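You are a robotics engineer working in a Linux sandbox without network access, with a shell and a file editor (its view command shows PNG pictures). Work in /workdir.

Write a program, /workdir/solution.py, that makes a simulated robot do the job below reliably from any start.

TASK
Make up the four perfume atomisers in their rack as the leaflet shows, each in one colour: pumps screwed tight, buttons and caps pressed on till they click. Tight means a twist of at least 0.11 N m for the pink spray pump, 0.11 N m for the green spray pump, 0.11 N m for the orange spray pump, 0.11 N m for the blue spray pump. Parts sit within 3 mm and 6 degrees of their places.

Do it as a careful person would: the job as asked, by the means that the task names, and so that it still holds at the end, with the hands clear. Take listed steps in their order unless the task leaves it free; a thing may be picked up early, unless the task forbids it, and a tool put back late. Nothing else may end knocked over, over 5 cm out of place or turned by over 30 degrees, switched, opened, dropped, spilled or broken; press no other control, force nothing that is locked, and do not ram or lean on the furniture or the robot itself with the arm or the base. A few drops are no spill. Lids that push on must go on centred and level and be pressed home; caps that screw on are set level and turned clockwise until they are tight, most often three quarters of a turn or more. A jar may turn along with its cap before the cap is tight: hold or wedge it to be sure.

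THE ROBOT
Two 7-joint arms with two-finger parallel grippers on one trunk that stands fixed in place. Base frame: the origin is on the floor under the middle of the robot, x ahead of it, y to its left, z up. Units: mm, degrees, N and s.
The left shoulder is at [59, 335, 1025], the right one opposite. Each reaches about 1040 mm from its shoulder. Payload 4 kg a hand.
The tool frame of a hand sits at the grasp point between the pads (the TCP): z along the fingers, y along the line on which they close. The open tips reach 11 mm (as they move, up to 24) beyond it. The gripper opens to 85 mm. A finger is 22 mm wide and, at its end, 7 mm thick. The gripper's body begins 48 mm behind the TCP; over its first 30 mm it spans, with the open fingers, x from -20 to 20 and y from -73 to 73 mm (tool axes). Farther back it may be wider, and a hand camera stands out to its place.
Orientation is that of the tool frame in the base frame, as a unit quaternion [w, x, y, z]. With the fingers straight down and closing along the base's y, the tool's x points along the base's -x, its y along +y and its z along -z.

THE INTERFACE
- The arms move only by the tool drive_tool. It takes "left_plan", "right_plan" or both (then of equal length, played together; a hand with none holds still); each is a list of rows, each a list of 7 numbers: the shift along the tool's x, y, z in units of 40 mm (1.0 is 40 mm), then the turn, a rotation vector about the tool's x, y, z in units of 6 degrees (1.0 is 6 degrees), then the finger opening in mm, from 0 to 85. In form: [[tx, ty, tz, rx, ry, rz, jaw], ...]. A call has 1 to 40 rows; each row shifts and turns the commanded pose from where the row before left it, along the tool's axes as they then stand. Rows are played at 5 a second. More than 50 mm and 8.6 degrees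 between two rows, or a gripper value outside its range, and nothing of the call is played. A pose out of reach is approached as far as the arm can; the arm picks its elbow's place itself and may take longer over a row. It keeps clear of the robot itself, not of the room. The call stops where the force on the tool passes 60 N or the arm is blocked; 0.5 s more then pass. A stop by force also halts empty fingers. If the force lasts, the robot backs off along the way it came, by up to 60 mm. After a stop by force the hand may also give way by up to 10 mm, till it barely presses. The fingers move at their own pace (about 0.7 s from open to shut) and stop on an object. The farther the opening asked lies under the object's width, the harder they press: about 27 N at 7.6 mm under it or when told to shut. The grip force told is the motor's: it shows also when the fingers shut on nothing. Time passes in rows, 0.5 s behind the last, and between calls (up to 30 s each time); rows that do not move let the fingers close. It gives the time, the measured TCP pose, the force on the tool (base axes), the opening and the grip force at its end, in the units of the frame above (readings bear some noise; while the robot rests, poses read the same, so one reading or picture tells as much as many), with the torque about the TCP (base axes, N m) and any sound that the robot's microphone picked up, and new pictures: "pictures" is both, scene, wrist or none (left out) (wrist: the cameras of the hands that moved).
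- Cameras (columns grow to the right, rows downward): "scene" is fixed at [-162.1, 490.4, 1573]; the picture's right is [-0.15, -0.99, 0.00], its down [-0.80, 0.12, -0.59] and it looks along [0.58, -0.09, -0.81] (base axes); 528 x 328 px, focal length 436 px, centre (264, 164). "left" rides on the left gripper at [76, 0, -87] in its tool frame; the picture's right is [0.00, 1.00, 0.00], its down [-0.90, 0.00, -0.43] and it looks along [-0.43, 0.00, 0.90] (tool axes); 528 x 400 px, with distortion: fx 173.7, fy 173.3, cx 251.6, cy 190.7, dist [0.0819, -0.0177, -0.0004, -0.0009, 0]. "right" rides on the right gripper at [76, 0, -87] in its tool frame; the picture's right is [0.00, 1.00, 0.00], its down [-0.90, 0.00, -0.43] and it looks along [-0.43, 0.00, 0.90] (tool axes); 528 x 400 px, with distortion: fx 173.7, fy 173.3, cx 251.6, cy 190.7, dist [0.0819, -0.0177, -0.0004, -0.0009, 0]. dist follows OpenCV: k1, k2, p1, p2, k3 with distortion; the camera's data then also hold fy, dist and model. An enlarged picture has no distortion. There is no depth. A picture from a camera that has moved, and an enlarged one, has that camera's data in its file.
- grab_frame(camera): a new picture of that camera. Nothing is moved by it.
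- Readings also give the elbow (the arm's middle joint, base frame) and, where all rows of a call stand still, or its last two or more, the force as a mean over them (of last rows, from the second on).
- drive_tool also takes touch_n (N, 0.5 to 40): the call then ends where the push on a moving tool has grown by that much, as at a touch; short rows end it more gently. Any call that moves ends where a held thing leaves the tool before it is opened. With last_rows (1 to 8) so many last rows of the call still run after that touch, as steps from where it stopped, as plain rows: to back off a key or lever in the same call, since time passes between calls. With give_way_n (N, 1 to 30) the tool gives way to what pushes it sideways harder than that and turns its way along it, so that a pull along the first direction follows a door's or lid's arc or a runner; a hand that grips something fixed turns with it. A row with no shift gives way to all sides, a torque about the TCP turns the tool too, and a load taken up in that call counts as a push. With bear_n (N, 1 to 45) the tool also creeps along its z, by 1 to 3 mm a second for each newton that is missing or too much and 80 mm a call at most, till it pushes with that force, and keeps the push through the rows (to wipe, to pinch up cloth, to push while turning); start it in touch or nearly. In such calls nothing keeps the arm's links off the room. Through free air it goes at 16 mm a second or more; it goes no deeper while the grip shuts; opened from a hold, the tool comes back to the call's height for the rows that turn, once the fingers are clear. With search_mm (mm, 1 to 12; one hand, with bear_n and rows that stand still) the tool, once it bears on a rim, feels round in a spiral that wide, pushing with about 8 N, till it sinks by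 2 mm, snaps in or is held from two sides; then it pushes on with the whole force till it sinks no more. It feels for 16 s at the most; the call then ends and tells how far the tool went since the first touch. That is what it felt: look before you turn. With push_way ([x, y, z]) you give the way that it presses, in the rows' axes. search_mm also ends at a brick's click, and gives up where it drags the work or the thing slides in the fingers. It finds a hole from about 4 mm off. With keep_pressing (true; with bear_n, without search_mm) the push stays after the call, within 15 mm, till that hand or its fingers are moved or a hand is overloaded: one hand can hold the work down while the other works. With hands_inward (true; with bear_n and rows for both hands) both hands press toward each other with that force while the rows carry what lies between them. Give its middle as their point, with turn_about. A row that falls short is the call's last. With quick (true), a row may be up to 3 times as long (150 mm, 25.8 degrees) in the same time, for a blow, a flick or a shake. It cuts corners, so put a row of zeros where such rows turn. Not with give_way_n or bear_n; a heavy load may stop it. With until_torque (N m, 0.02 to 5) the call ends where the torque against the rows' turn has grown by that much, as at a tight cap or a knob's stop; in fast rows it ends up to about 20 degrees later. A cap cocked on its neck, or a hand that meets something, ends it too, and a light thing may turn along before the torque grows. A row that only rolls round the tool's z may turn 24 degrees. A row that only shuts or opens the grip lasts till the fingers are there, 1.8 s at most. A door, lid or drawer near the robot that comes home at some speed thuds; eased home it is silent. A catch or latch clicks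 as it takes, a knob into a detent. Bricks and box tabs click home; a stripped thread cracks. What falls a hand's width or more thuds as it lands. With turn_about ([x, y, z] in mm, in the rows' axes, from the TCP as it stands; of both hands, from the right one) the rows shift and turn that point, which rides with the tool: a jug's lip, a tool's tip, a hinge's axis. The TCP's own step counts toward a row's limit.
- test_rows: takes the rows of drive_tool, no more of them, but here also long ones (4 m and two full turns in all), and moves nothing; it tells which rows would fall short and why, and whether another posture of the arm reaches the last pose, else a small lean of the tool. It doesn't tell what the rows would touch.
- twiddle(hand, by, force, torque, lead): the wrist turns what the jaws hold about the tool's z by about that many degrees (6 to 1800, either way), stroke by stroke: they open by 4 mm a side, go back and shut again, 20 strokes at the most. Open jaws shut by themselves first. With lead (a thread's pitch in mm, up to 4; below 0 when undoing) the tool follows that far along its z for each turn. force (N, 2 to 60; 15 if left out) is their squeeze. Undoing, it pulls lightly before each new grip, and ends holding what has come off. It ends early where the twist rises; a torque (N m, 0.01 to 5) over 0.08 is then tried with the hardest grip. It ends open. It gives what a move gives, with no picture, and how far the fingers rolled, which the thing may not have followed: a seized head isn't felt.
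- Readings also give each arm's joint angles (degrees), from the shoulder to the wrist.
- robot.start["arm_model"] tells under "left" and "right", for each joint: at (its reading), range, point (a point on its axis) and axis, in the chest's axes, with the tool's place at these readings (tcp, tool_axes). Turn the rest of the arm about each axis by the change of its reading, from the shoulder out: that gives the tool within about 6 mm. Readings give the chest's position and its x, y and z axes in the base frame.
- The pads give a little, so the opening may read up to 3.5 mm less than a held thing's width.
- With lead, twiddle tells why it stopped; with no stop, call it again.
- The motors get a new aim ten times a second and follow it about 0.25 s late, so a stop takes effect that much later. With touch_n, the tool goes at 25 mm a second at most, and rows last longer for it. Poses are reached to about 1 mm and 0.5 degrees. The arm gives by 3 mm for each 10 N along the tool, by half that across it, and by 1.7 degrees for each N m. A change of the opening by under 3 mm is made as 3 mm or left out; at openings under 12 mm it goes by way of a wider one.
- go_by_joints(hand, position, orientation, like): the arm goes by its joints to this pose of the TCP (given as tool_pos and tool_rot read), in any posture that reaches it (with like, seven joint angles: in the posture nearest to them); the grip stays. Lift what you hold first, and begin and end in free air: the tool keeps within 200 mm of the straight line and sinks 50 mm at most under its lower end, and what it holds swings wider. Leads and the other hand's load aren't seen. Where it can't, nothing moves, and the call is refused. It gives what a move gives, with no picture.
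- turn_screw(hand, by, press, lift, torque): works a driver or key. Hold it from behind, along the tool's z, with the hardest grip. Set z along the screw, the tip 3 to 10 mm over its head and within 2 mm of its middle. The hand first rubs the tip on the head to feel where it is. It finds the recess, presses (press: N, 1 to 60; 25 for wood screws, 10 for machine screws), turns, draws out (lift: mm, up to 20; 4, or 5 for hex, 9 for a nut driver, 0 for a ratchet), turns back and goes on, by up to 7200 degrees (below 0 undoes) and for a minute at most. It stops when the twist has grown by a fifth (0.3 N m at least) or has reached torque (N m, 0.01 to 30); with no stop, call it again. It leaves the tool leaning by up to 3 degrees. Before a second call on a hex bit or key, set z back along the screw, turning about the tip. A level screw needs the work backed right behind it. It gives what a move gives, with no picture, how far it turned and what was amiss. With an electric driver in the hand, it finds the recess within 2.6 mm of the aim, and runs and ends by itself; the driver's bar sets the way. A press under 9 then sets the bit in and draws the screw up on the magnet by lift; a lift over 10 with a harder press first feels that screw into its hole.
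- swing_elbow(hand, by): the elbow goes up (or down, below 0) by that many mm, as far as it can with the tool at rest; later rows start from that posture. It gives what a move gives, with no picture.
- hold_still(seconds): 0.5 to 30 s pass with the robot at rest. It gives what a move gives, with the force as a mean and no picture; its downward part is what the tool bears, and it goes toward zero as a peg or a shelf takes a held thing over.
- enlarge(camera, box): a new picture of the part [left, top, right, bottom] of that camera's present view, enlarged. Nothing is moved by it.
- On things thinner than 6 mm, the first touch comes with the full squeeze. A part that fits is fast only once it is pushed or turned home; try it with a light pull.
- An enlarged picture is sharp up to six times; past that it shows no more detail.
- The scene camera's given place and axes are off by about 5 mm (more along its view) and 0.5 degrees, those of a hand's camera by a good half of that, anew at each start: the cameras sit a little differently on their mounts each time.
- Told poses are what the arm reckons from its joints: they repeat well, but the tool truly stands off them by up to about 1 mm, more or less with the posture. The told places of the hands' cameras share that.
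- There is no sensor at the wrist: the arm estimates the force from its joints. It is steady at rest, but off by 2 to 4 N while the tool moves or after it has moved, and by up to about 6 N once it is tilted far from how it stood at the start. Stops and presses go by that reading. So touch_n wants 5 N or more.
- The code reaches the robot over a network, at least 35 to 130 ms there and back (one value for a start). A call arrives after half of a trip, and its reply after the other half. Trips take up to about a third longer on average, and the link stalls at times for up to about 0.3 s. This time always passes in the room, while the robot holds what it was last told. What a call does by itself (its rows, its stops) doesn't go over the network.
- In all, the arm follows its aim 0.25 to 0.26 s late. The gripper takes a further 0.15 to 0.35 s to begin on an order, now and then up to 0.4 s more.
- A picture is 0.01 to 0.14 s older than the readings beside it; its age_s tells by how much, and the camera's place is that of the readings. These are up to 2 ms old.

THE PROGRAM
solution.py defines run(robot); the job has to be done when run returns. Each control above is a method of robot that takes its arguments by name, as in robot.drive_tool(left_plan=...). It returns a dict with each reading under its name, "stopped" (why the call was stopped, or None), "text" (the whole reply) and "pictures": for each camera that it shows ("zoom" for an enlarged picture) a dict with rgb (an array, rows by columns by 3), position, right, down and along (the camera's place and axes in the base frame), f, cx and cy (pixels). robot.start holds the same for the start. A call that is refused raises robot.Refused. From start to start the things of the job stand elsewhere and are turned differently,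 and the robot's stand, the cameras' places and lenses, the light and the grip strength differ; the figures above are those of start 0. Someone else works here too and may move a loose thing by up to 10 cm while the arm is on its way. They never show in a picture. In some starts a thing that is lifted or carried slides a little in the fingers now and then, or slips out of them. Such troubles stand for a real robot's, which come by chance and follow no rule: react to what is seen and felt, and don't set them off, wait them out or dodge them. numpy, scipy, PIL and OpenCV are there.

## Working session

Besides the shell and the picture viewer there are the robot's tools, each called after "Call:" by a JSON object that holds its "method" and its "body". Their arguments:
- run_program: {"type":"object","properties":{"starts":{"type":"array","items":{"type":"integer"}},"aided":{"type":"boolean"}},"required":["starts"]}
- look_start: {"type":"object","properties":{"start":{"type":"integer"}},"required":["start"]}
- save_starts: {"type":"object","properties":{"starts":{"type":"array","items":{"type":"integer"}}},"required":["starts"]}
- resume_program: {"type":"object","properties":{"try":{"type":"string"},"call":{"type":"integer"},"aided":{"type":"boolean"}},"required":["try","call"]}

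Start 0 reads:
t: 0.0
left_tool_pos: [363.5, 532.1, 1099.5]
left_tool_rot: [0.001, 0.0, 1.0, 0.0]
left_ft_force: [0.0, 0.0, 0.0]
left_ft_torque: [0.0, 0.0, 0.0]
left_finger_gap: 85.2
left_grasp_force: 0.0
left_joint angles: [-9.9, 7.0, 27.9, 89.8, -3.3, 83.9, -142.1]
left_elbow: [112.0, 345.0, 1442.0]
right_tool_pos: [373.0, 48.8, 1089.8]
right_tool_rot: [0.0, 0.0, 1.0, 0.0]
right_ft_force: [0.0, 0.0, 0.0]
right_ft_torque: [0.0, 0.0, 0.0]
right_finger_gap: 85.2
right_grasp_force: 0.1
right_joint angles: [50.1, 24.9, -0.4, 66.4, 0.2, 88.7, 129.6]
right_elbow: [178.1, -198.2, 1405.9]
chest position: [0.0, 0.2, 1024.9]
chest axes: [[1.0, -0.0002, 0.0], [0.0002, 1.0, 0.0], [0.0, 0.0, 1.0]]
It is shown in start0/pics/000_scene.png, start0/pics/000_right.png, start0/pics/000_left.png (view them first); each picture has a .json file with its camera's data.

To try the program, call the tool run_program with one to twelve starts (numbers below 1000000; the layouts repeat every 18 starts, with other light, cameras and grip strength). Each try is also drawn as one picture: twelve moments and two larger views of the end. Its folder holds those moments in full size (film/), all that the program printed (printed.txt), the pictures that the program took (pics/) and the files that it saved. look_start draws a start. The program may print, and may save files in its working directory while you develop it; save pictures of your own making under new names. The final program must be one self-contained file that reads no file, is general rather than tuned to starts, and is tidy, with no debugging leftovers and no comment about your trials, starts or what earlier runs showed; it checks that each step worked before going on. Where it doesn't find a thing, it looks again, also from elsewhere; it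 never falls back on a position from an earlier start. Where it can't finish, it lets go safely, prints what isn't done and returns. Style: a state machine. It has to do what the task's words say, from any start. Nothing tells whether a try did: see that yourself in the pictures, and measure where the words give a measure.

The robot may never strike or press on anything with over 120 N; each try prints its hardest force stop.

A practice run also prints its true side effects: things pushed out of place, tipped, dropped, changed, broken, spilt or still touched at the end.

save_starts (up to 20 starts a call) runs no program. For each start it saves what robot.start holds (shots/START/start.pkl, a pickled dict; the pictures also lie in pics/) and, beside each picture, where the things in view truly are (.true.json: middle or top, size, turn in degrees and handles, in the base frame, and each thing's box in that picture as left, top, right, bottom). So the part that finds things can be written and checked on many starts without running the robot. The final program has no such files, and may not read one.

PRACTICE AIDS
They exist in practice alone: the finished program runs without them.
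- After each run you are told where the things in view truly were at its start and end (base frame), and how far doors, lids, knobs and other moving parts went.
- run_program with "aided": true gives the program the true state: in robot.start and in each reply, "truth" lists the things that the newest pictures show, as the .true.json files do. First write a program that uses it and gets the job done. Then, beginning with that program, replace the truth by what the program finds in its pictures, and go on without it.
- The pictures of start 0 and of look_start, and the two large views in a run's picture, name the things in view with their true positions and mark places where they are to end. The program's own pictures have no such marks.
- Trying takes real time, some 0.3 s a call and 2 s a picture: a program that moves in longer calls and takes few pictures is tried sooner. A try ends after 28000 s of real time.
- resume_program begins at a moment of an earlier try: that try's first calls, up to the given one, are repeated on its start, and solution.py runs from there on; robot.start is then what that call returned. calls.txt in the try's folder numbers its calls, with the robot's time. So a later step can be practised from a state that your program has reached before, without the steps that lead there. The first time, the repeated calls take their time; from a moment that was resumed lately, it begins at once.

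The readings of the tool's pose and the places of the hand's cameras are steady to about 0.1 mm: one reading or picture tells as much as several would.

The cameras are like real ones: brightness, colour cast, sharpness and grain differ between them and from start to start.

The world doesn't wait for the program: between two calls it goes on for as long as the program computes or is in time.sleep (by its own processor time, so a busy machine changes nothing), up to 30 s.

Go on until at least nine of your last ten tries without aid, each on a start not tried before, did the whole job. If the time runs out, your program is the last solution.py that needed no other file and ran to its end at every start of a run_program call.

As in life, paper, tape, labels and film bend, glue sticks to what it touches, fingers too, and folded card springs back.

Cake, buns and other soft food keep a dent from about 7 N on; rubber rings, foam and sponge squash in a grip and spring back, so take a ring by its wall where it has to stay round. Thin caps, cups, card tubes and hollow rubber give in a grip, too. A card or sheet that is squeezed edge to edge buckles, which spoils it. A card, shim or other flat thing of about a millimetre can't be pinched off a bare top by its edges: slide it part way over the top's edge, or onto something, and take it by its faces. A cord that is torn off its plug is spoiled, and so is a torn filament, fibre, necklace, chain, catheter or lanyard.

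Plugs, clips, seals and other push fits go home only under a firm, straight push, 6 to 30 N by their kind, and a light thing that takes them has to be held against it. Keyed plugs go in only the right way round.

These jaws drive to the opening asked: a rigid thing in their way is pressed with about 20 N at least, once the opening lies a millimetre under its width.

```bash
cd /workdir; ls -laR . | head -50; cat start0/pics/*.json; nproc; free -g; python3 -c "import cv2, scipy, numpy; print(cv2.__version__, scipy.__version__, numpy.__version__)"; pip list 2>/dev/null
```

```text
.:
total 16
drwxr-xr-x  4 agent agent 4096 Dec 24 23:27 .
drwxr-xr-x 22 root  root  4096 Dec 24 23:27 ..
drwxr-xr-x  2 agent agent 4096 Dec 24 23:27 pics
drwxr-xr-x  3 agent agent 4096 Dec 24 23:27 start0

./pics:
total 8
drwxr-xr-x 2 agent agent 4096 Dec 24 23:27 .
drwxr-xr-x 4 agent agent 4096 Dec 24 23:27 ..

./start0:
total 12
drwxr-xr-x 3 agent agent 4096 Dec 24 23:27 .
drwxr-xr-x 4 agent agent 4096 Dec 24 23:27 ..
drwxr-xr-x 2 agent agent 4096 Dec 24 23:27 pics

./start0/pics:
total 880
drwxr-xr-x 2 agent agent   4096 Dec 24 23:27 .
drwxr-xr-x 3 agent agent   4096 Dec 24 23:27 ..
-rw-r--r-- 1 agent agent    274 Jan  1  1970 000_left.json
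-rw-r--r-- 1 agent agent 315906 Jan  1  1970 000_left.png
-rw-r--r-- 1 agent agent    274 Jan  1  1970 000_right.json
-rw-r--r-- 1 agent agent 269805 Jan  1  1970 000_right.png
-rw-r--r-- 1 agent agent    195 Jan  1  1970 000_scene.json
-rw-r--r-- 1 agent agent 287499 Jan  1  1970 000_scene.png
{"position": [287.1, 532.6, 1185.7], "right": [0.0028, 1.0, -0.0014], "down": [0.9026, -0.002, 0.4306], "along": [0.4306, -0.0025, -0.9026], "f": 173.7, "cx": 251.6, "cy": 190.7, "fy": 173.3, "dist": [0.0819, -0.0177, -0.0004, -0.0009, 0], "model": "radial", "age_s": 0.024}{"position": [296.5, 47.7, 1176.9], "right": [0.0025, 1.0, -0.0014], "down": [0.9031, -0.0017, 0.4295], "along": [0.4295, -0.0023, -0.9031], "f": 173.7, "cx": 251.6, "cy": 190.7, "fy": 173.3, "dist": [0.0819, -0.0177, -0.0004, -0.0009, 0], "model": "radial", "age_s": 0.045}{"position": [-162.1, 490.4, 1573.0], "right": [-0.1471, -0.9891, 0.0], "down": [-0.8005, 0.119, -0.5874], "along": [0.581, -0.0864, -0.8093], "f": 435.8, "cx": 264.0, "cy": 164.0, "age_s": 0.07}2
               total        used        free      shared  buff/cache   available
Mem:               3           0           3           0           0           3
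Swap:              0           0           0
4.12.0 1.16.1 2.3.5
```

View /workdir/start0/pics/000_scene.png

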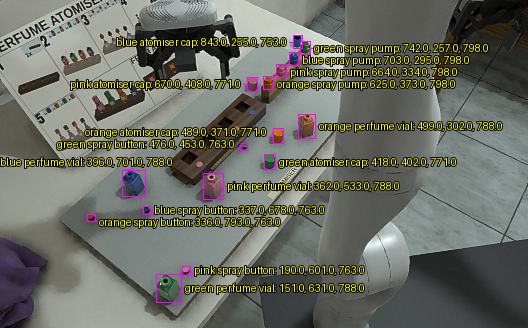

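View /workdir/start0/pics/000_right.png

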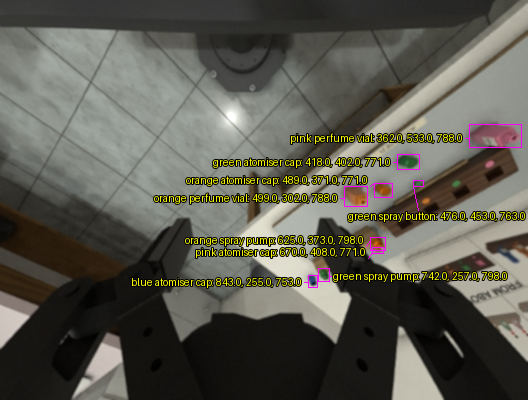

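View /workdir/start0/pics/000_left.png

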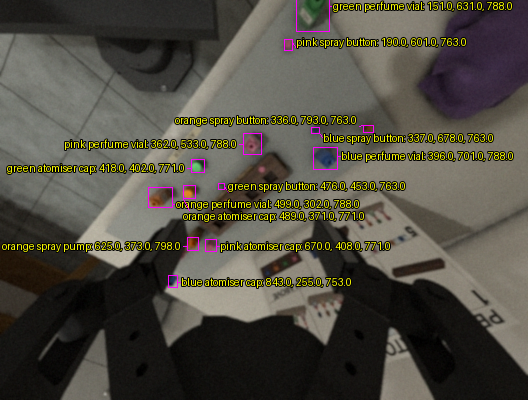

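Call:
{"method": "save_starts", "body": {"starts": [0,1,2,3,4,5,6,7,8,9,10,11,12,13,14,15,16,17]}}

```text
shots/0: start.pkl, pics/000_scene.true.json, pics/000_right.true.json, pics/000_left.true.json
shots/1: start.pkl, pics/000_scene.true.json, pics/000_right.true.json, pics/000_left.true.json
shots/2: start.pkl, pics/000_scene.true.json, pics/000_right.true.json, pics/000_left.true.json
shots/3: start.pkl, pics/000_scene.true.json, pics/000_right.true.json, pics/000_left.true.json
shots/4: start.pkl, pics/000_scene.true.json, pics/000_right.true.json, pics/000_left.true.json
shots/5: start.pkl, pics/000_scene.true.json, pics/000_right.true.json, pics/000_left.true.json
shots/6: start.pkl, pics/000_scene.true.json, pics/000_right.true.json, pics/000_left.true.json
shots/7: start.pkl, pics/000_scene.true.json, pics/000_right.true.json, pics/000_left.true.json
shots/8: start.pkl, pics/000_scene.true.json, pics/000_right.true.json, pics/000_left.true.json
shots/9: start.pkl, pics/000_scene.true.json, pics/000_right.true.json, pics/000_left.true.json
shots/10: start.pkl, pics/000_scene.true.json, pics/000_right.true.json, pics/000_left.true.json
shots/11: start.pkl, pics/000_scene.true.json, pics/000_right.true.json, pics/000_left.true.json
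shots/12: start.pkl, pics/000_scene.true.json, pics/000_right.true.json, pics/000_left.true.json
shots/13: start.pkl, pics/000_scene.true.json, pics/000_right.true.json, pics/000_left.true.json
shots/14: start.pkl, pics/000_scene.true.json, pics/000_right.true.json, pics/000_left.true.json
shots/15: start.pkl, pics/000_scene.true.json, pics/000_right.true.json, pics/000_left.true.json
shots/16: start.pkl, pics/000_scene.true.json, pics/000_right.true.json, pics/000_left.true.json
shots/17: start.pkl, pics/000_scene.true.json, pics/000_right.true.json, pics/000_left.true.json
```

```bash
cd /workdir; ls shots/0 shots/0/pics; cat shots/0/pics/000_scene.true.json; echo; python3 -c "
import pickle
d=pickle.load(open('shots/0/start.pkl','rb'))
for k,v in d.items():
    if k=='pictures':
        for c,p in v.items(): print(c,{a:(b if a!='rgb' else b.shape) for a,b in p.items()})
    else: print(k,repr(v))
"
```

```text
shots/0:
pics
start.pkl

shots/0/pics:
000_left.json
000_left.png
000_left.true.json
000_right.json
000_right.png
000_right.true.json
000_scene.json
000_scene.png
000_scene.true.json
{"time_s": 0.0, "things": [{"name": "pink perfume vial", "centre": [362.0, 533.0, 788.0], "size": [28.0, 28.0, 60.0], "yaw": 48.0, "tilt": 0, "foot_top_z": [758.0, 818.0], "box": [203, 173, 223, 199]}, {"name": "green perfume vial", "centre": [151.0, 631.0, 788.0], "size": [28.0, 28.0, 60.0], "yaw": 53.0, "tilt": 0, "foot_top_z": [758.0, 818.0], "box": [156, 274, 181, 302]}, {"name": "orange perfume vial", "centre": [499.0, 302.0, 788.0], "size": [28.0, 28.0, 60.0], "yaw": -168.0, "tilt": 0, "foot_top_z": [758.0, 818.0], "box": [298, 114, 315, 138]}, {"name": "blue perfume vial", "centre": [396.0, 701.0, 788.0], "size": [28.0, 28.0, 60.0], "yaw": 51.0, "tilt": 0, "foot_top_z": [758.0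, 818.0], "box": [122, 170, 145, 196]}, {"name": "pink spray pump", "centre": [664.0, 334.0, 798.0], "size": [25.0, 25.0, 71.0], "yaw": -45.0, "tilt": 0, "foot_top_z": [763.0, 834.0], "box": [276, 64, 286, 77]}, {"name": "pink spray button", "centre": [190.0, 601.0, 763.0], "size": [13.0, 13.0, 11.0], "yaw": 147.0, "tilt": 0, "foot_top_z": [758.0, 769.0], "box": [182, 266, 190, 275]}, {"name": "pink atomiser cap", "centre": [670.0, 408.0, 771.0], "size": [25.0, 25.0, 27.0], "yaw": 91.0, "tilt": 0, "foot_top_z": [758.0, 785.0], "box": [247, 77, 257, 91]}, {"name": "green spray pump", "centre": [742.0, 257.0, 798.0], "size": [25.0, 25.0, 71.0], "yaw": -45.0, "tilt": 0, "foot_top_z": [763.0, 834.0], "box": [300, 41, 310, 54]}, {"name": "green spray button", "centre": [476.0, 453.0, 763.0], "size": [13.0, 13.0, 11.0], "yaw": -22.0, "tilt": 0, "foot_top_z": [758.0, 769.0], "box": [241, 143, 247, 150]}, {"name": "green atomiser cap", "centre": [418.0, 402.0, 771.0], "size": [25.0, 25.0, 27.0], "yaw": -92.0, "tilt": 0, "foot_top_z": [758.0, 785.0], "box": [264, 154, 275, 169]}, {"name": "orange spray pump", "centre": [625.0, 373.0, 798.0], "size": [25.0, 25.0, 71.0], "yaw": -45.0, "tilt": 0, "foot_top_z": [763.0, 834.0], "box": [263, 76, 273, 89]}, {"name": "orange spray button", "centre": [336.0, 793.0, 763.0], "size": [13.0, 13.0, 11.0], "yaw": 70.0, "tilt": 0, "foot_top_z": [758.0, 769.0], "box": [87, 214, 95, 221]}, {"name": "orange atomiser cap", "centre": [489.0, 371.0, 771.0], "size": [25.0, 25.0, 27.0], "yaw": -130.0, "tilt": 0, "foot_top_z": [758.0, 785.0], "box": [273, 128, 283, 143]}, {"name": "blue spray pump", "centre": [703.0, 295.0, 798.0], "size": [25.0, 25.0, 71.0], "yaw": -45.0, "tilt": 0, "foot_top_z": [763.0, 834.0], "box": [289, 52, 298, 65]}, {"name": "blue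 spray button", "centre": [337.0, 678.0, 763.0], "size": [13.0, 13.0, 11.0], "yaw": 0.0, "tilt": 0, "foot_top_z": [758.0, 769.0], "box": [143, 206, 150, 214]}, {"name": "blue atomiser cap", "centre": [843.0, 255.0, 753.0], "size": [25.0, 25.0, 27.0], "yaw": -23.0, "tilt": 180, "foot_top_z": [740.0, 767.0], "box": [293, 35, 302, 48]}]}
stopped None
text 't: 0.0\nleft_tool_pos: [363.5, 532.1, 1099.5]\nleft_tool_rot: [0.001, 0.0, 1.0, 0.0]\nleft_ft_force: [0.0, 0.0, 0.0]\nleft_ft_torque: [0.0, 0.0, 0.0]\nleft_finger_gap: 85.2\nleft_grasp_force: 0.0\nleft_joint angles: [-9.9, 7.0, 27.9, 89.8, -3.3, 83.9, -142.1]\nleft_elbow: [112.0, 345.0, 1442.0]\nright_tool_pos: [373.0, 48.8, 1089.8]\nright_tool_rot: [0.0, 0.0, 1.0, 0.0]\nright_ft_force: [0.0, 0.0, 0.0]\nright_ft_torque: [0.0, 0.0, 0.0]\nright_finger_gap: 85.2\nright_grasp_force: 0.1\nright_joint angles: [50.1, 24.9, -0.4, 66.4, 0.2, 88.7, 129.6]\nright_elbow: [178.1, -198.2, 1405.9]\nchest position: [0.0, 0.2, 1024.9]\nchest axes: [[1.0, -0.0002, 0.0], [0.0002, 1.0, 0.0], [0.0, 0.0, 1.0]]'
t 0.0
left_tool_pos [363.5, 532.1, 1099.5]
left_tool_rot [0.001, 0.0, 1.0, 0.0]
left_ft_force [0.0, 0.0, 0.0]
left_ft_torque [0.0, 0.0, 0.0]
left_finger_gap 85.2
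left_grasp_force 0.0
left_joint angles [-9.9, 7.0, 27.9, 89.8, -3.3, 83.9, -142.1]
left_elbow [112.0, 345.0, 1442.0]
right_tool_pos [373.0, 48.8, 1089.8]
right_tool_rot [0.0, 0.0, 1.0, 0.0]
right_ft_force [0.0, 0.0, 0.0]
right_ft_torque [0.0, 0.0, 0.0]
right_finger_gap 85.2
right_grasp_force 0.1
right_joint angles [50.1, 24.9, -0.4, 66.4, 0.2, 88.7, 129.6]
right_elbow [178.1, -198.2, 1405.9]
chest position [0.0, 0.2, 1024.9]
chest axes [[1.0, -0.0002, 0.0], [0.0002, 1.0, 0.0], [0.0, 0.0, 1.0]]
scene {'position': array([-162.1,  490.4, 1573. ]), 'right': array([-0.1471, -0.9891,  0.    ]), 'down': array([-0.8005,  0.119 , -0.5874]), 'along': array([ 0.581 , -0.0864, -0.8093]), 'f': 435.8, 'cx': 264.0, 'cy': 164.0, 'age_s': 0.07, 'rgb': (328, 528, 3)}
right {'position': array([ 296.5,   47.7, 1176.9]), 'right': array([ 0.0025,  1.    , -0.0014]), 'down': array([ 0.9031, -0.0017,  0.4295]), 'along': array([ 0.4295, -0.0023, -0.9031]), 'f': 173.7, 'cx': 251.6, 'cy': 190.7, 'fy': 173.3, 'dist': array([ 0.0819, -0.0177, -0.0004, -0.0009,  0.    ]), 'model': 'radial', 'age_s': 0.045, 'rgb': (400, 528, 3)}
left {'position': array([ 287.1,  532.6, 1185.7]), 'right': array([ 0.0028,  1.    , -0.0014]), 'down': array([ 0.9026, -0.002 ,  0.4306]), 'along': array([ 0.4306, -0.0025, -0.9026]), 'f': 173.7, 'cx': 251.6, 'cy': 190.7, 'fy': 173.3, 'dist': array([ 0.0819, -0.0177, -0.0004, -0.0009,  0.    ]), 'model': 'radial', 'age_s': 0.024, 'rgb': (400, 528, 3)}
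arm_model {'left': {'at': [-9.86, 6.98, 27.89, 89.81, -3.31, 83.95, -142.06], 'range': [[-175.0, 175.0], [-126.0, 126.0], [-175.0, 175.0], [2.0, 145.0], [-175.0, 175.0], [-117.0, 117.0], [-175.0, 175.0]], 'point': [[60.0, 330.0, -128.4], [59.1, 335.3, 0.0], [83.2, 346.0, 208.8], [112.2, 345.3, 417.3], [279.7, 467.6, 395.2], [362.9, 532.2, 384.2], [363.2, 532.1, 216.7]], 'axis': [[0.0, 0.0, -1.0], [-0.1712, 0.9852, 0.0], [0.1197, 0.0208, 0.9926], [-0.6087, 0.7913, 0.0568], [0.7847, 0.6111, -0.1041], [-0.6145, 0.7889, -0.0005], [0.0014, 0.0004, -1.0]], 'slides': [False, False, False, False, False, False, False], 'tcp': [363.4, 532.2, 74.7], 'tool_axes': [[-1.0, 0.0005, -0.0014], [0.0005, 1.0, 0.0004], [0.0014, 0.0004, -1.0]]}, 'right': {'at': [50.05, 24.9, -0.38, 66.41, 0.16, 88.69, 129.57], 'range': [[-175.0, 175.0], [-126.0, 126.0], [-175.0, 175.0], [2.0, 145.0], [-175.0, 175.0], [-117.0, 117.0], [-175.0, 175.0]], 'point': [[60.0, -330.0, -128.4], [64.1, -333.5, 0.0], [125.9, -269.6, 190.8], [177.8, -197.7, 381.7], [305.7, -33.1, 376.9], [373.1, 48.7, 374.5], [373.0, 48.8, 207.1]], 'axis': [[0.0, 0.0, 1.0], [-0.7667, 0.6421, 0.0], [-0.2703, -0.3227, -0.9071], [-0.7705, 0.6374, 0.0028], [-0.6372, -0.7704, 0.0228], [-0.7706, 0.6374, 0.0], [0.0, 0.0, 1.0]], 'slides': [False, False, False, False, False, False, False], 'tcp': [373.0, 48.8, 65.0], 'tool_axes': [[-1.0, 0.0004, 0.0], [0.0004, 1.0, 0.0], [0.0, 0.0, -1.0]]}}
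```

```bash
cd /workdir; mkdir -p dev; python3 -c "
from PIL import Image
for g in range(3):
    im=Image.new('RGB',(528*3,328*2))
    for i in range(6):
        im.paste(Image.open(f'shots/{g*6+i}/pics/000_scene.png'),(528*(i%3),328*(i//3)))
    im.save(f'dev/m{g}.png')
"
```

```text
(no output)
```

View /workdir/dev/m0.png

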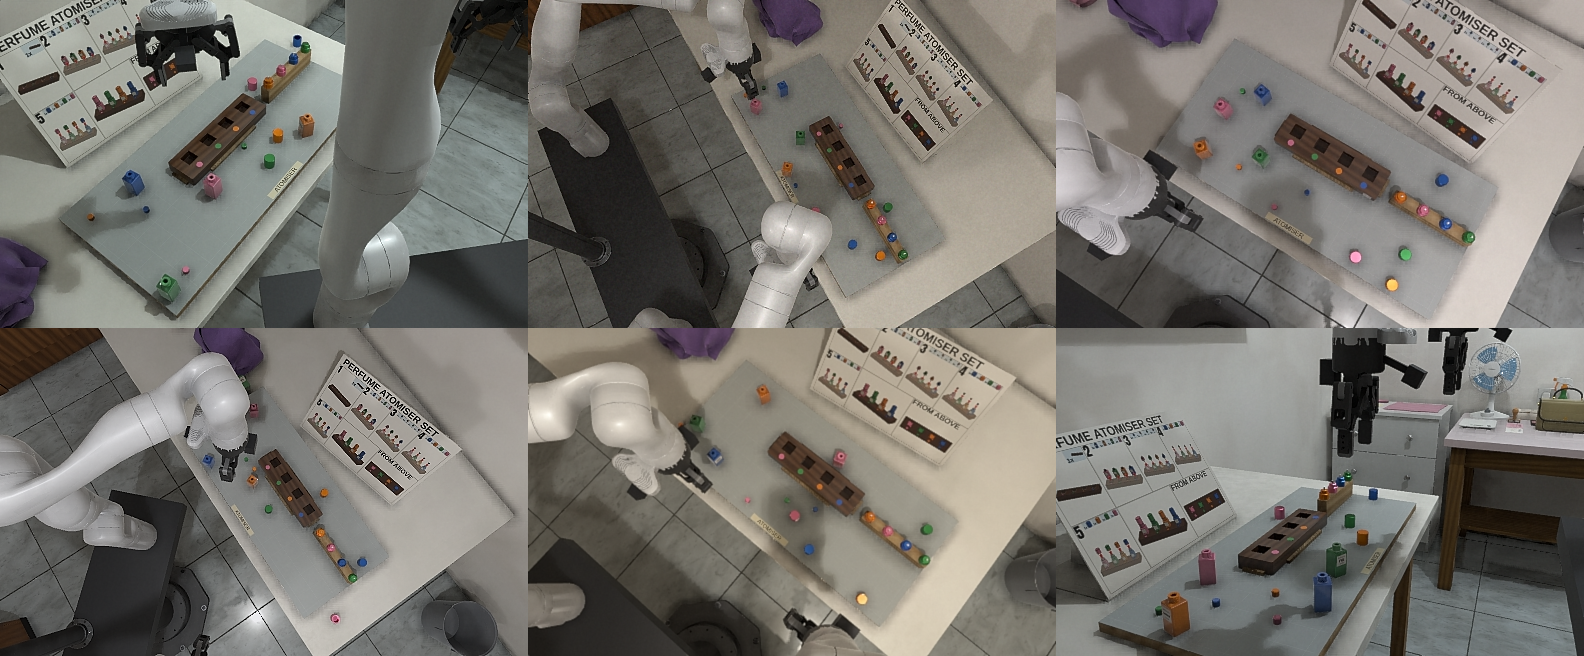

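View /workdir/dev/m1.png

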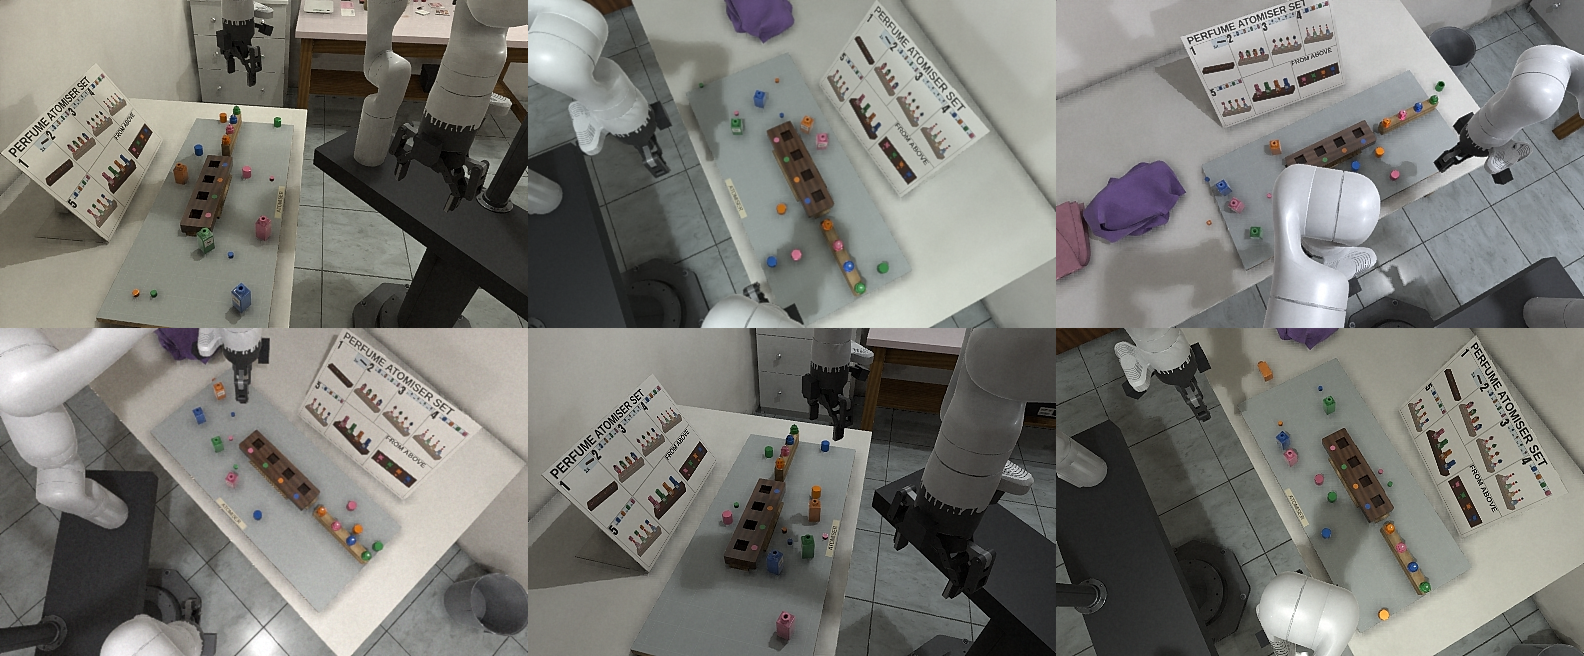

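View /workdir/dev/m2.png

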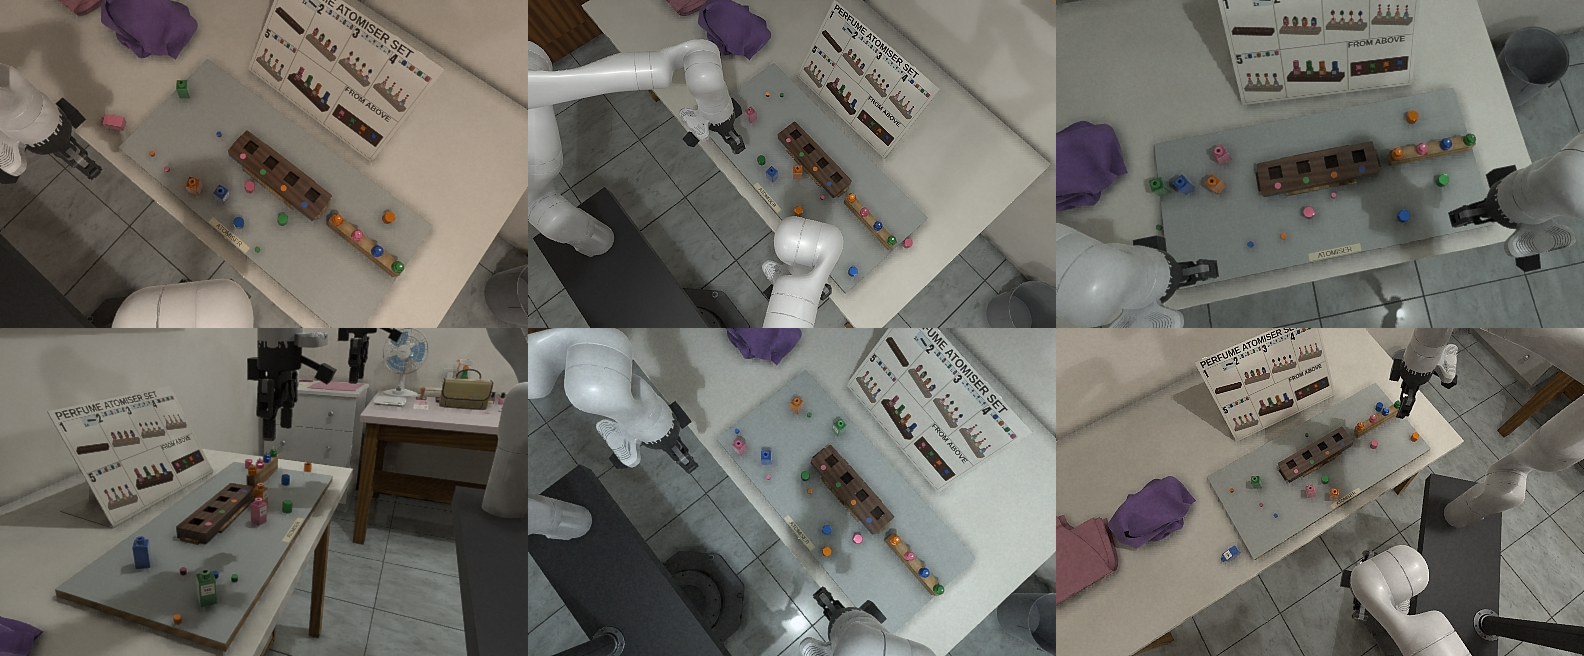

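```bash
cd /workdir; cat > dev/tab.py <<'E'
import json,pickle,sys
import numpy as np
for s in map(int,sys.argv[1:]):
    T={}
    for c in ['scene','left','right']:
        for t in json.load(open(f'shots/{s}/pics/000_{c}.true.json'))['things']: T[t['name']]=t
    d=pickle.load(open(f'shots/{s}/start.pkl','rb'))
    print('==',s,len(T),d['left_tool_pos'],d['right_tool_pos'],d['chest position'],d['pictures']['scene']['position'], d['pictures']['left']['f'])
    for k in ['vial','pump','button','cap']:
        print('  ',k,' | '.join(f"{n[0]} {t['centre'][0]:.0f},{t['centre'][1]:.0f},{t['centre'][2]:.0f} y{t['yaw']:.0f}"+(f" TILT{t['tilt']}" if t['tilt'] else '') for n,t in sorted(T.items()) if n.endswith(k)), set(tuple(t['size']) for n,t in T.items() if n.endswith(k)))
    for n in T:
        if not any(n.endswith(k) for k in ['vial','pump','button','cap']): print(T[n])
E
python3 dev/tab.py $(seq 0 17)
```

```text
== 0 16 [363.5, 532.1, 1099.5] [373.0, 48.8, 1089.8] [0.0, 0.2, 1024.9] [-162.1  490.4 1573. ] 173.7
   vial b 396,701,788 y51 | g 151,631,788 y53 | o 499,302,788 y-168 | p 362,533,788 y48 {(28.0, 28.0, 60.0)}
   pump b 703,295,798 y-45 | g 742,257,798 y-45 | o 625,373,798 y-45 | p 664,334,798 y-45 {(25.0, 25.0, 71.0)}
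   button b 337,678,763 y0 | g 476,453,763 y-22 | o 336,793,763 y70 | p 190,601,763 y147 {(13.0, 13.0, 11.0)}
   cap b 843,255,753 y-23 TILT180 | g 418,402,771 y-92 | o 489,371,771 y-130 | p 670,408,771 y91 {(25.0, 25.0, 27.0)}
== 1 16 [526.4, 132.4, 1027.1] [420.7, -344.5, 1078.9] [0.0, 0.2, 1024.9] [ 347.4 -472.6 2058.2] 173.7
   vial b 670,191,788 y89 | g 636,12,788 y62 | o 551,-60,788 y47 | p 565,176,788 y121 {(28.0, 28.0, 60.0)}
   pump b 706,-388,798 y-90 | g 706,-443,798 y-90 | o 706,-278,798 y-90 | p 706,-333,798 y-90 {(25.0, 25.0, 71.0)}
   button b 551,-111,763 y-72 | g 623,236,763 y175 | o 558,240,763 y33 {(13.0, 13.0, 11.0)}
   cap b 606,-348,771 y21 | g 755,-305,771 y46 | o 658,-414,771 y-179 | p 560,-214,771 y-130 {(25.0, 25.0, 27.0)}
{'name': 'atomiser rack', 'centre': [716.0, -100.0, 772.0], 'size': [270.0, 75.0, 28.0], 'yaw': -90.0, 'tilt': 0, 'foot_top_z': [758.0, 786.0], 'box': [287, 231, 393, 260]}
== 2 16 [449.1, 98.4, 1085.1] [391.6, -242.1, 1110.7] [0.1, 0.0, 1025.0] [ 488.  -153.5 1759.1] 173.7
   vial b 758,164,788 y170 | g 627,84,788 y-96 | o 576,209,788 y141 | p 681,224,788 y176 {(28.0, 28.0, 60.0)}
   pump b 706,-338,798 y-90 | g 706,-393,798 y-90 | o 706,-228,798 y-90 | p 706,-283,798 y-90 {(25.0, 25.0, 71.0)}
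   button b 617,-44,763 y-106 | g 747,218,763 y-179 | o 586,122,763 y-112 | p 550,2,763 y-145 {(13.0, 13.0, 11.0)}
   cap b 798,-293,771 y168 | g 609,-300,771 y-47 | o 538,-306,771 y-17 | p 548,-210,771 y46 {(25.0, 25.0, 27.0)}
== 3 16 [354.6, 547.2, 1106.3] [370.2, 64.4, 1028.9] [0.1, -0.1, 1024.7] [ 473.   301.1 1881. ] 173.7
   vial b 225,611,788 y-102 | g 272,935,754 y44 TILT90 | o 382,571,788 y67 | p 337,820,788 y107 {(28.0, 28.0, 60.0)}
   pump b 703,366,798 y-45 | g 742,327,798 y-45 | o 625,444,798 y-45 | p 664,405,798 y-45 {(25.0, 25.0, 71.0)}
   button b 351,718,763 y117 | g 344,649,763 y-36 | o 378,621,763 y127 | p 166,749,763 y-133 {(13.0, 13.0, 11.0)}
   cap b 774,381,771 y-9 | g 451,492,771 y179 | o 622,580,771 y91 | p 719,196,753 y115 TILT180 {(25.0, 25.0, 27.0)}
== 4 16 [496.6, 221.3, 1025.2] [422.5, -181.4, 1101.3] [-0.0, 0.0, 1024.6] [ 469.2  -87.4 1824.1] 173.7
   vial b 582,280,788 y-4 | g 621,379,788 y114 | o 796,296,788 y158 | p 783,23,788 y16 {(28.0, 28.0, 60.0)}
   pump b 706,-238,798 y-90 | g 706,-293,798 y-90 | o 706,-128,798 y-90 | p 706,-183,798 y-90 {(25.0, 25.0, 71.0)}
   button b 643,-9,763 y-137 | g 615,64,763 y-2 | o 594,428,745 y-118 | p 550,143,763 y103 {(13.0, 13.0, 11.0)}
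   cap b 552,-62,771 y71 | g 781,-261,771 y-64 | o 540,-237,771 y-177 | p 595,21,771 y117 {(25.0, 25.0, 27.0)}
== 5 16 [523.6, 143.8, 1022.8] [428.8, -165.2, 1082.2] [0.0, -0.2, 1024.8] [ 319.7  773.2 1164.1] 173.7
   vial b 556,193,788 y-61 | g 575,80,788 y-119 | o 731,333,788 y163 | p 774,197,788 y34 {(28.0, 28.0, 60.0)}
   pump b 706,-288,798 y-90 | g 706,-343,798 y-90 | o 706,-178,798 y-90 | p 706,-233,798 y-90 {(25.0, 25.0, 71.0)}
   button b 716,256,763 y134 | g 784,310,763 y119 | o 642,191,763 y109 | p 603,258,763 y138 {(13.0, 13.0, 11.0)}
   cap b 631,-346,771 y-56 | g 626,-141,771 y29 | o 571,-65,771 y-12 | p 799,-122,771 y108 {(25.0, 25.0, 27.0)}
== 6 16 [376.2, -8.2, 1033.6] [373.1, -546.9, 1025.6] [-0.0, -0.1, 1025.0] [ 862.1  182.5 1453.9] 173.7
   vial b 653,-158,788 y98 | g 637,-324,788 y-179 | o 574,-565,788 y-53 | p 511,-273,788 y-67 {(28.0, 28.0, 60.0)}
   pump b 331,-667,798 y-135 | g 292,-706,798 y-135 | o 409,-590,798 y-135 | p 370,-628,798 y-135 {(25.0, 25.0, 71.0)}
   button b 607,-270,763 y98 | g 786,-286,763 y2 | o 815,-309,763 y120 | p 374,-416,763 y-100 {(13.0, 13.0, 11.0)}
   cap b 475,-645,771 y-169 | g 190,-618,771 y65 | o 318,-752,771 y28 | p 418,-473,771 y-32 {(25.0, 25.0, 27.0)}
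== 7 16 [431.8, 158.6, 1071.1] [496.9, -220.6, 1027.9] [-0.2, -0.1, 1024.6] [ 538.9 -199.5 1734.3] 173.7
   vial b 704,334,788 y-133 | g 610,281,788 y-26 | o 790,202,788 y-55 | p 804,139,788 y-21 {(28.0, 28.0, 60.0)}
   pump b 706,-188,798 y-90 | g 706,-243,798 y-90 | o 706,-78,798 y-90 | p 706,-133,798 y-90 {(25.0, 25.0, 71.0)}
   button b 743,270,763 y163 | g 568,464,763 y-21 | o 780,382,763 y-155 {(13.0, 13.0, 11.0)}
   cap b 545,-95,771 y81 | g 787,-228,771 y-115 | o 623,16,771 y-77 | p 607,-106,771 y-22 {(25.0, 25.0, 27.0)}
{'name': 'atomiser work board', 'centre': [686.0, 100.0, 771.0], 'size': [730.0, 340.0, 63.0], 'yaw': -90.0, 'tilt': 0, 'foot_top_z': [740.0, 803.0], 'box': [231, 152, 540, 280]}
== 8 16 [446.7, 111.6, 1110.1] [484.8, -246.4, 1015.1] [0.3, 0.2, 1024.7] [ 372.2  151.6 1771.4] 173.7
   vial b 749,277,788 y8 | g 589,245,788 y62 | o 795,94,788 y71 | p 685,265,788 y-145 {(28.0, 28.0, 60.0)}
   pump b 706,-338,798 y-90 | g 706,-393,798 y-90 | o 706,-228,798 y-90 | p 706,-283,798 y-90 {(25.0, 25.0, 71.0)}
   button b 804,314,763 y173 | g 542,-100,763 y-6 | o 686,359,746 y98 TILT90 | p 675,172,763 y37 {(13.0, 13.0, 11.0)}
   cap b 638,-90,771 y2 | g 759,-471,753 y-144 TILT180 | o 644,-175,771 y-83 | p 562,-178,771 y120 {(25.0, 25.0, 27.0)}
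== 9 16 [451.5, 561.0, 1086.4] [375.1, 27.9, 1021.6] [-0.0, 0.1, 1024.8] [ 505.7  106.3 1790.4] 173.7
   vial b 297,632,788 y-152 | g 359,539,788 y-155 | o 353,719,788 y26 | p 408,429,788 y-27 {(28.0, 28.0, 60.0)}
   pump b 738,260,798 y-45 | g 777,221,798 y-45 | o 661,338,798 y-45 | p 699,299,798 y-45 {(25.0, 25.0, 71.0)}
   button b 397,651,763 y-51 | g 414,478,763 y-145 | o 327,782,746 y48 TILT90 | p 395,570,763 y-132 {(13.0, 13.0, 11.0)}
   cap b 485,331,771 y103 | g 821,252,771 y-163 | o 767,298,771 y-155 | p 752,366,771 y-2 {(25.0, 25.0, 27.0)}
== 10 16 [452.4, -82.9, 1045.7] [341.8, -476.6, 1010.7] [-0.1, 0.1, 1024.8] [ 786.6  100.6 1487.4] 173.7
   vial b 537,-364,788 y-146 | g 453,-363,788 y66 | o 376,-450,788 y-31 | p 592,-224,788 y32 {(28.0, 28.0, 60.0)}
   pump b 296,-703,798 y-135 | g 257,-742,798 y-135 | o 374,-625,798 y-135 | p 335,-664,798 y-135 {(25.0, 25.0, 71.0)}
   button b 470,-411,763 y-69 | g 527,-587,763 y72 | o 464,-448,763 y29 | p 390,-381,763 y-40 {(13.0, 13.0, 11.0)}
   cap b 190,-670,771 y-90 | g 351,-732,771 y-128 | o 327,-515,771 y-107 | p 567,-551,771 y-119 {(25.0, 25.0, 27.0)}
== 11 14 [430.8, 159.4, 1098.9] [446.7, -310.3, 1038.9] [-0.0, 0.2, 1024.7] [ 459.8 -316.4 1783.5] 173.7
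   vial b 582,133,788 y-74 | g 749,168,788 y-179 | o 642,383,754 y68 TILT90 | p 577,77,788 y-169 {(28.0, 28.0, 60.0)}
   pump b 706,-338,798 y-90 | g 706,-393,798 y-90 | o 706,-228,798 y-90 | p 706,-283,798 y-90 {(25.0, 25.0, 71.0)}
   button b 760,240,763 y-73 | o 602,194,763 y150 {(13.0, 13.0, 11.0)}
   cap b 562,-155,771 y42 | g 624,-75,771 y165 | o 588,-403,771 y93 | p 617,-14,771 y108 {(25.0, 25.0, 27.0)}
== 12 16 [436.3, 143.2, 1073.5] [398.1, -230.6, 1109.6] [0.0, -0.1, 1024.8] [ 441.2 -274.9 1780.6] 173.7
   vial b 587,-27,788 y6 | g 736,237,788 y130 | o 561,38,788 y-159 | p 556,328,754 y-68 TILT90 {(28.0, 28.0, 60.0)}
   pump b 706,-388,798 y-90 | g 706,-443,798 y-90 | o 706,-278,798 y-90 | p 706,-333,798 y-90 {(25.0, 25.0, 71.0)}
   button b 705,88,763 y-76 | g 543,-175,763 y-132 | o 558,183,763 y-84 | p 552,126,763 y-54 {(13.0, 13.0, 11.0)}
   cap b 562,-102,771 y69 | g 634,-177,771 y-122 | o 799,-369,771 y-127 | p 646,-65,771 y-34 {(25.0, 25.0, 27.0)}
== 13 16 [499.7, 212.6, 1046.6] [425.4, -172.5, 1079.5] [0.1, 0.2, 1024.8] [ 310.9 -265.  2085.2] 173.7
   vial b 581,141,788 y98 | g 591,395,788 y130 | o 645,95,788 y140 | p 660,345,788 y86 {(28.0, 28.0, 60.0)}
   pump b 706,-188,798 y-90 | g 706,-243,798 y-90 | o 706,-78,798 y-90 | p 706,-133,798 y-90 {(25.0, 25.0, 71.0)}
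   button b 631,477,745 y16 | g 791,346,763 y10 | o 756,378,763 y13 | p 654,-12,763 y55 {(13.0, 13.0, 11.0)}
   cap b 570,-234,771 y135 | g 588,203,771 y-153 | o 568,2,771 y-133 | p 754,-279,753 y142 {(25.0, 25.0, 27.0)}
== 14 16 [517.6, 165.2, 1039.0] [521.2, -349.2, 1015.3] [0.0, 0.2, 1024.7] [ 455.8  -55.4 1772.5] 173.7
   vial b 737,201,788 y-149 | g 743,254,788 y9 | o 724,133,788 y-140 | p 789,109,788 y22 {(28.0, 28.0, 60.0)}
   pump b 706,-388,798 y-90 | g 706,-443,798 y-90 | o 706,-278,798 y-90 | p 706,-333,798 y-90 {(25.0, 25.0, 71.0)}
   button b 580,79,763 y130 | g 660,278,745 y71 | o 583,5,763 y-29 | p 651,-123,763 y-16 {(13.0, 13.0, 11.0)}
   cap b 573,-264,771 y14 | g 634,-371,771 y116 | o 796,-342,771 y-72 | p 622,-60,771 y-178 {(25.0, 25.0, 27.0)}
== 15 16 [534.8, 95.4, 1017.0] [462.1, -285.9, 1065.8] [-0.1, 0.1, 1024.7] [ 306.   744.3 1195.1] 173.7
   vial b 755,245,788 y121 | g 588,291,788 y-139 | o 643,-84,788 y-97 | p 614,-1,788 y-109 {(28.0, 28.0, 60.0)}
   pump b 706,-288,798 y-90 | g 706,-343,798 y-90 | o 706,-178,798 y-90 | p 706,-233,798 y-90 {(25.0, 25.0, 71.0)}
   button b 607,227,763 y17 | g 569,223,763 y80 | o 606,353,763 y-24 | p 668,240,763 y-90 {(13.0, 13.0, 11.0)}
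   cap b 630,-245,771 y122 | g 569,-80,771 y160 | o 610,-413,753 y139 TILT180 | p 784,-328,771 y112 {(25.0, 25.0, 27.0)}
== 16 16 [425.7, 174.0, 1084.6] [462.5, -286.6, 1103.2] [0.0, 0.1, 1024.8] [ 457.3 -144.6 1814.6] 173.7
   vial b 589,120,788 y-129 | g 805,57,788 y-92 | o 754,186,788 y-166 | p 551,192,788 y101 {(28.0, 28.0, 60.0)}
   pump b 706,-388,798 y-90 | g 706,-443,798 y-90 | o 706,-278,798 y-90 | p 706,-333,798 y-90 {(25.0, 25.0, 71.0)}
   button b 576,242,763 y177 | g 770,146,763 y141 | o 624,-28,763 y102 | p 559,77,763 y151 {(13.0, 13.0, 11.0)}
   cap b 588,-142,771 y13 | g 641,12,771 y156 | o 550,-187,771 y148 | p 637,-215,771 y29 {(25.0, 25.0, 27.0)}
== 17 16 [376.6, -15.2, 1017.1] [354.2, -493.5, 1080.2] [0.0, -0.2, 1024.9] [ 466.8   25.3 1776.1] 173.7
   vial b 775,-35,754 y-41 TILT90 | g 750,-285,788 y15 | o 485,-297,788 y-177 | p 565,-292,788 y-62 {(28.0, 28.0, 60.0)}
   pump b 367,-632,798 y-135 | g 328,-671,798 y-135 | o 444,-554,798 y-135 | p 405,-593,798 y-135 {(25.0, 25.0, 71.0)}
   button b 662,-191,763 y168 | g 627,-507,763 y-7 | o 832,-244,763 y33 | p 719,-217,763 y26 {(13.0, 13.0, 11.0)}
   cap b 388,-675,771 y-65 | g 527,-347,771 y20 | o 243,-577,771 y-160 | p 383,-517,771 y-158 {(25.0, 25.0, 27.0)}
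```

Call:
{"method": "look_start", "body": {"start": 12}}

```text
t: 0.0
left_tool_pos: [436.3, 143.2, 1073.5]
left_tool_rot: [0.0, 0.001, 1.0, -0.001]
left_ft_force: [0.0, 0.0, 0.0]
left_ft_torque: [0.0, 0.0, 0.0]
left_finger_gap: 85.3
left_grasp_force: 0.1
left_joint angles: [-7.6, 21.7, -49.8, 82.5, 16.5, 83.4, 138.0]
left_elbow: [209.0, 358.0, 1417.0]
right_tool_pos: [398.1, -230.6, 1109.6]
right_tool_rot: [0.001, 0.0, 1.0, 0.0]
right_ft_force: [0.0, 0.0, 0.0]
right_ft_torque: [0.0, 0.0, 0.0]
right_finger_gap: 85.3
right_grasp_force: 0.2
right_joint angles: [-42.8, 25.9, -89.6, 87.7, 26.0, 91.8, 134.2]
right_elbow: [183.0, -459.9, 1406.1]
chest position: [0.0, -0.1, 1024.8]
chest axes: [[1.0, 0.0, 0.0], [0.0, 1.0, 0.0], [0.0, 0.0, 1.0]]
pictures: runs/002_start12/pics/000_scene.png, runs/002_start12/pics/000_right.png, runs/002_start12/pics/000_left.png
```

```bash
cd /workdir; python3 -c "
from PIL import Image
im=Image.open('runs/002_start12/pics/000_scene.png'); im.resize((1056,656),Image.LANCZOS).save('dev/a.png')
"; ls -R runs; cat shots/7/pics/*.true.json | python3 -c "
import sys,re
s=sys.stdin.read()
for m in re.findall(r'\{\"name\": \"atomiser.*?\}',s): print(m)"
```

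```text
runs:
002_start12

runs/002_start12:
pics

runs/002_start12/pics:
000_left.json
000_left.png
000_right.json
000_right.png
000_scene.json
000_scene.png
{"name": "atomiser work board", "centre": [686.0, 100.0, 771.0], "size": [730.0, 340.0, 63.0], "yaw": -90.0, "tilt": 0, "foot_top_z": [740.0, 803.0], "box": [71, 175, 381, 280]}
{"name": "atomiser work board", "centre": [686.0, 100.0, 771.0], "size": [730.0, 340.0, 63.0], "yaw": -90.0, "tilt": 0, "foot_top_z": [740.0, 803.0], "box": [231, 152, 540, 280]}
{"name": "atomiser work board", "centre": [686.0, 100.0, 771.0], "size": [730.0, 340.0, 63.0], "yaw": -90.0, "tilt": 0, "foot_top_z": [740.0, 803.0], "box": [158, 52, 384, 327]}
```

View /workdir/dev/a.png

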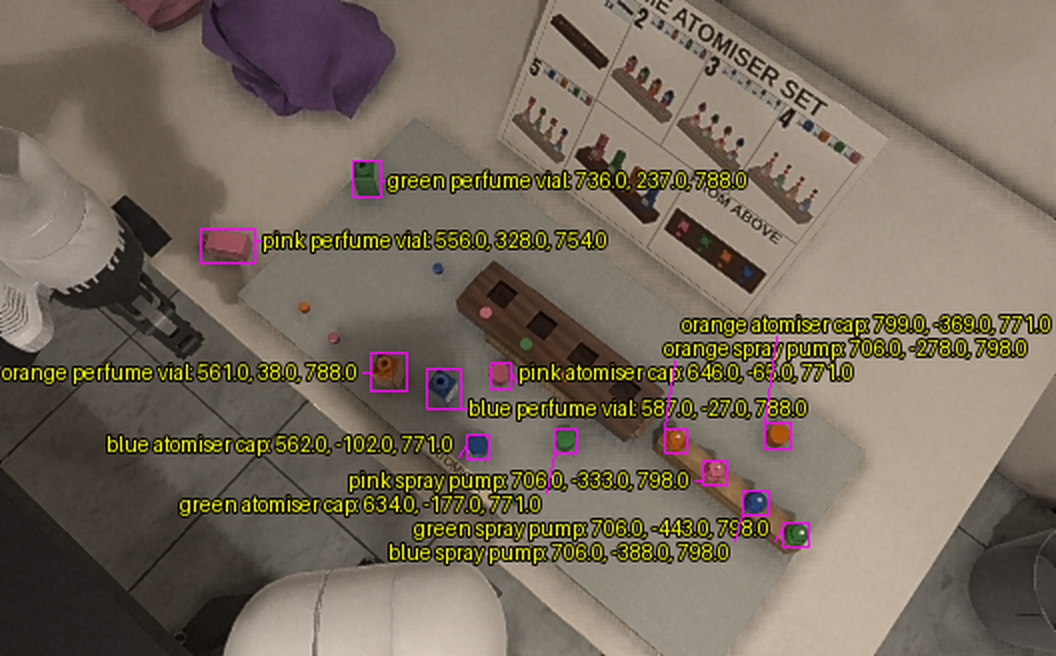

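```bash
cd /workdir; cat > solution.py <<'E'
import numpy as np
from PIL import Image
def run(robot):
    print([m for m in dir(robot) if not m.startswith('_')])
    print(robot.start.keys())
    for i,b in enumerate([[290,0,470,160],[320,20,400,80],[360,50,450,120],[290,50,370,110],[330,90,410,160],[230,130,330,230]]):
        r=robot.enlarge(camera='scene',box=b)
        p=r['pictures']['zoom']
        print(r['text'],{k:(v if k!='rgb' else v.shape) for k,v in p.items()})
E
```

```text
(no output)
```

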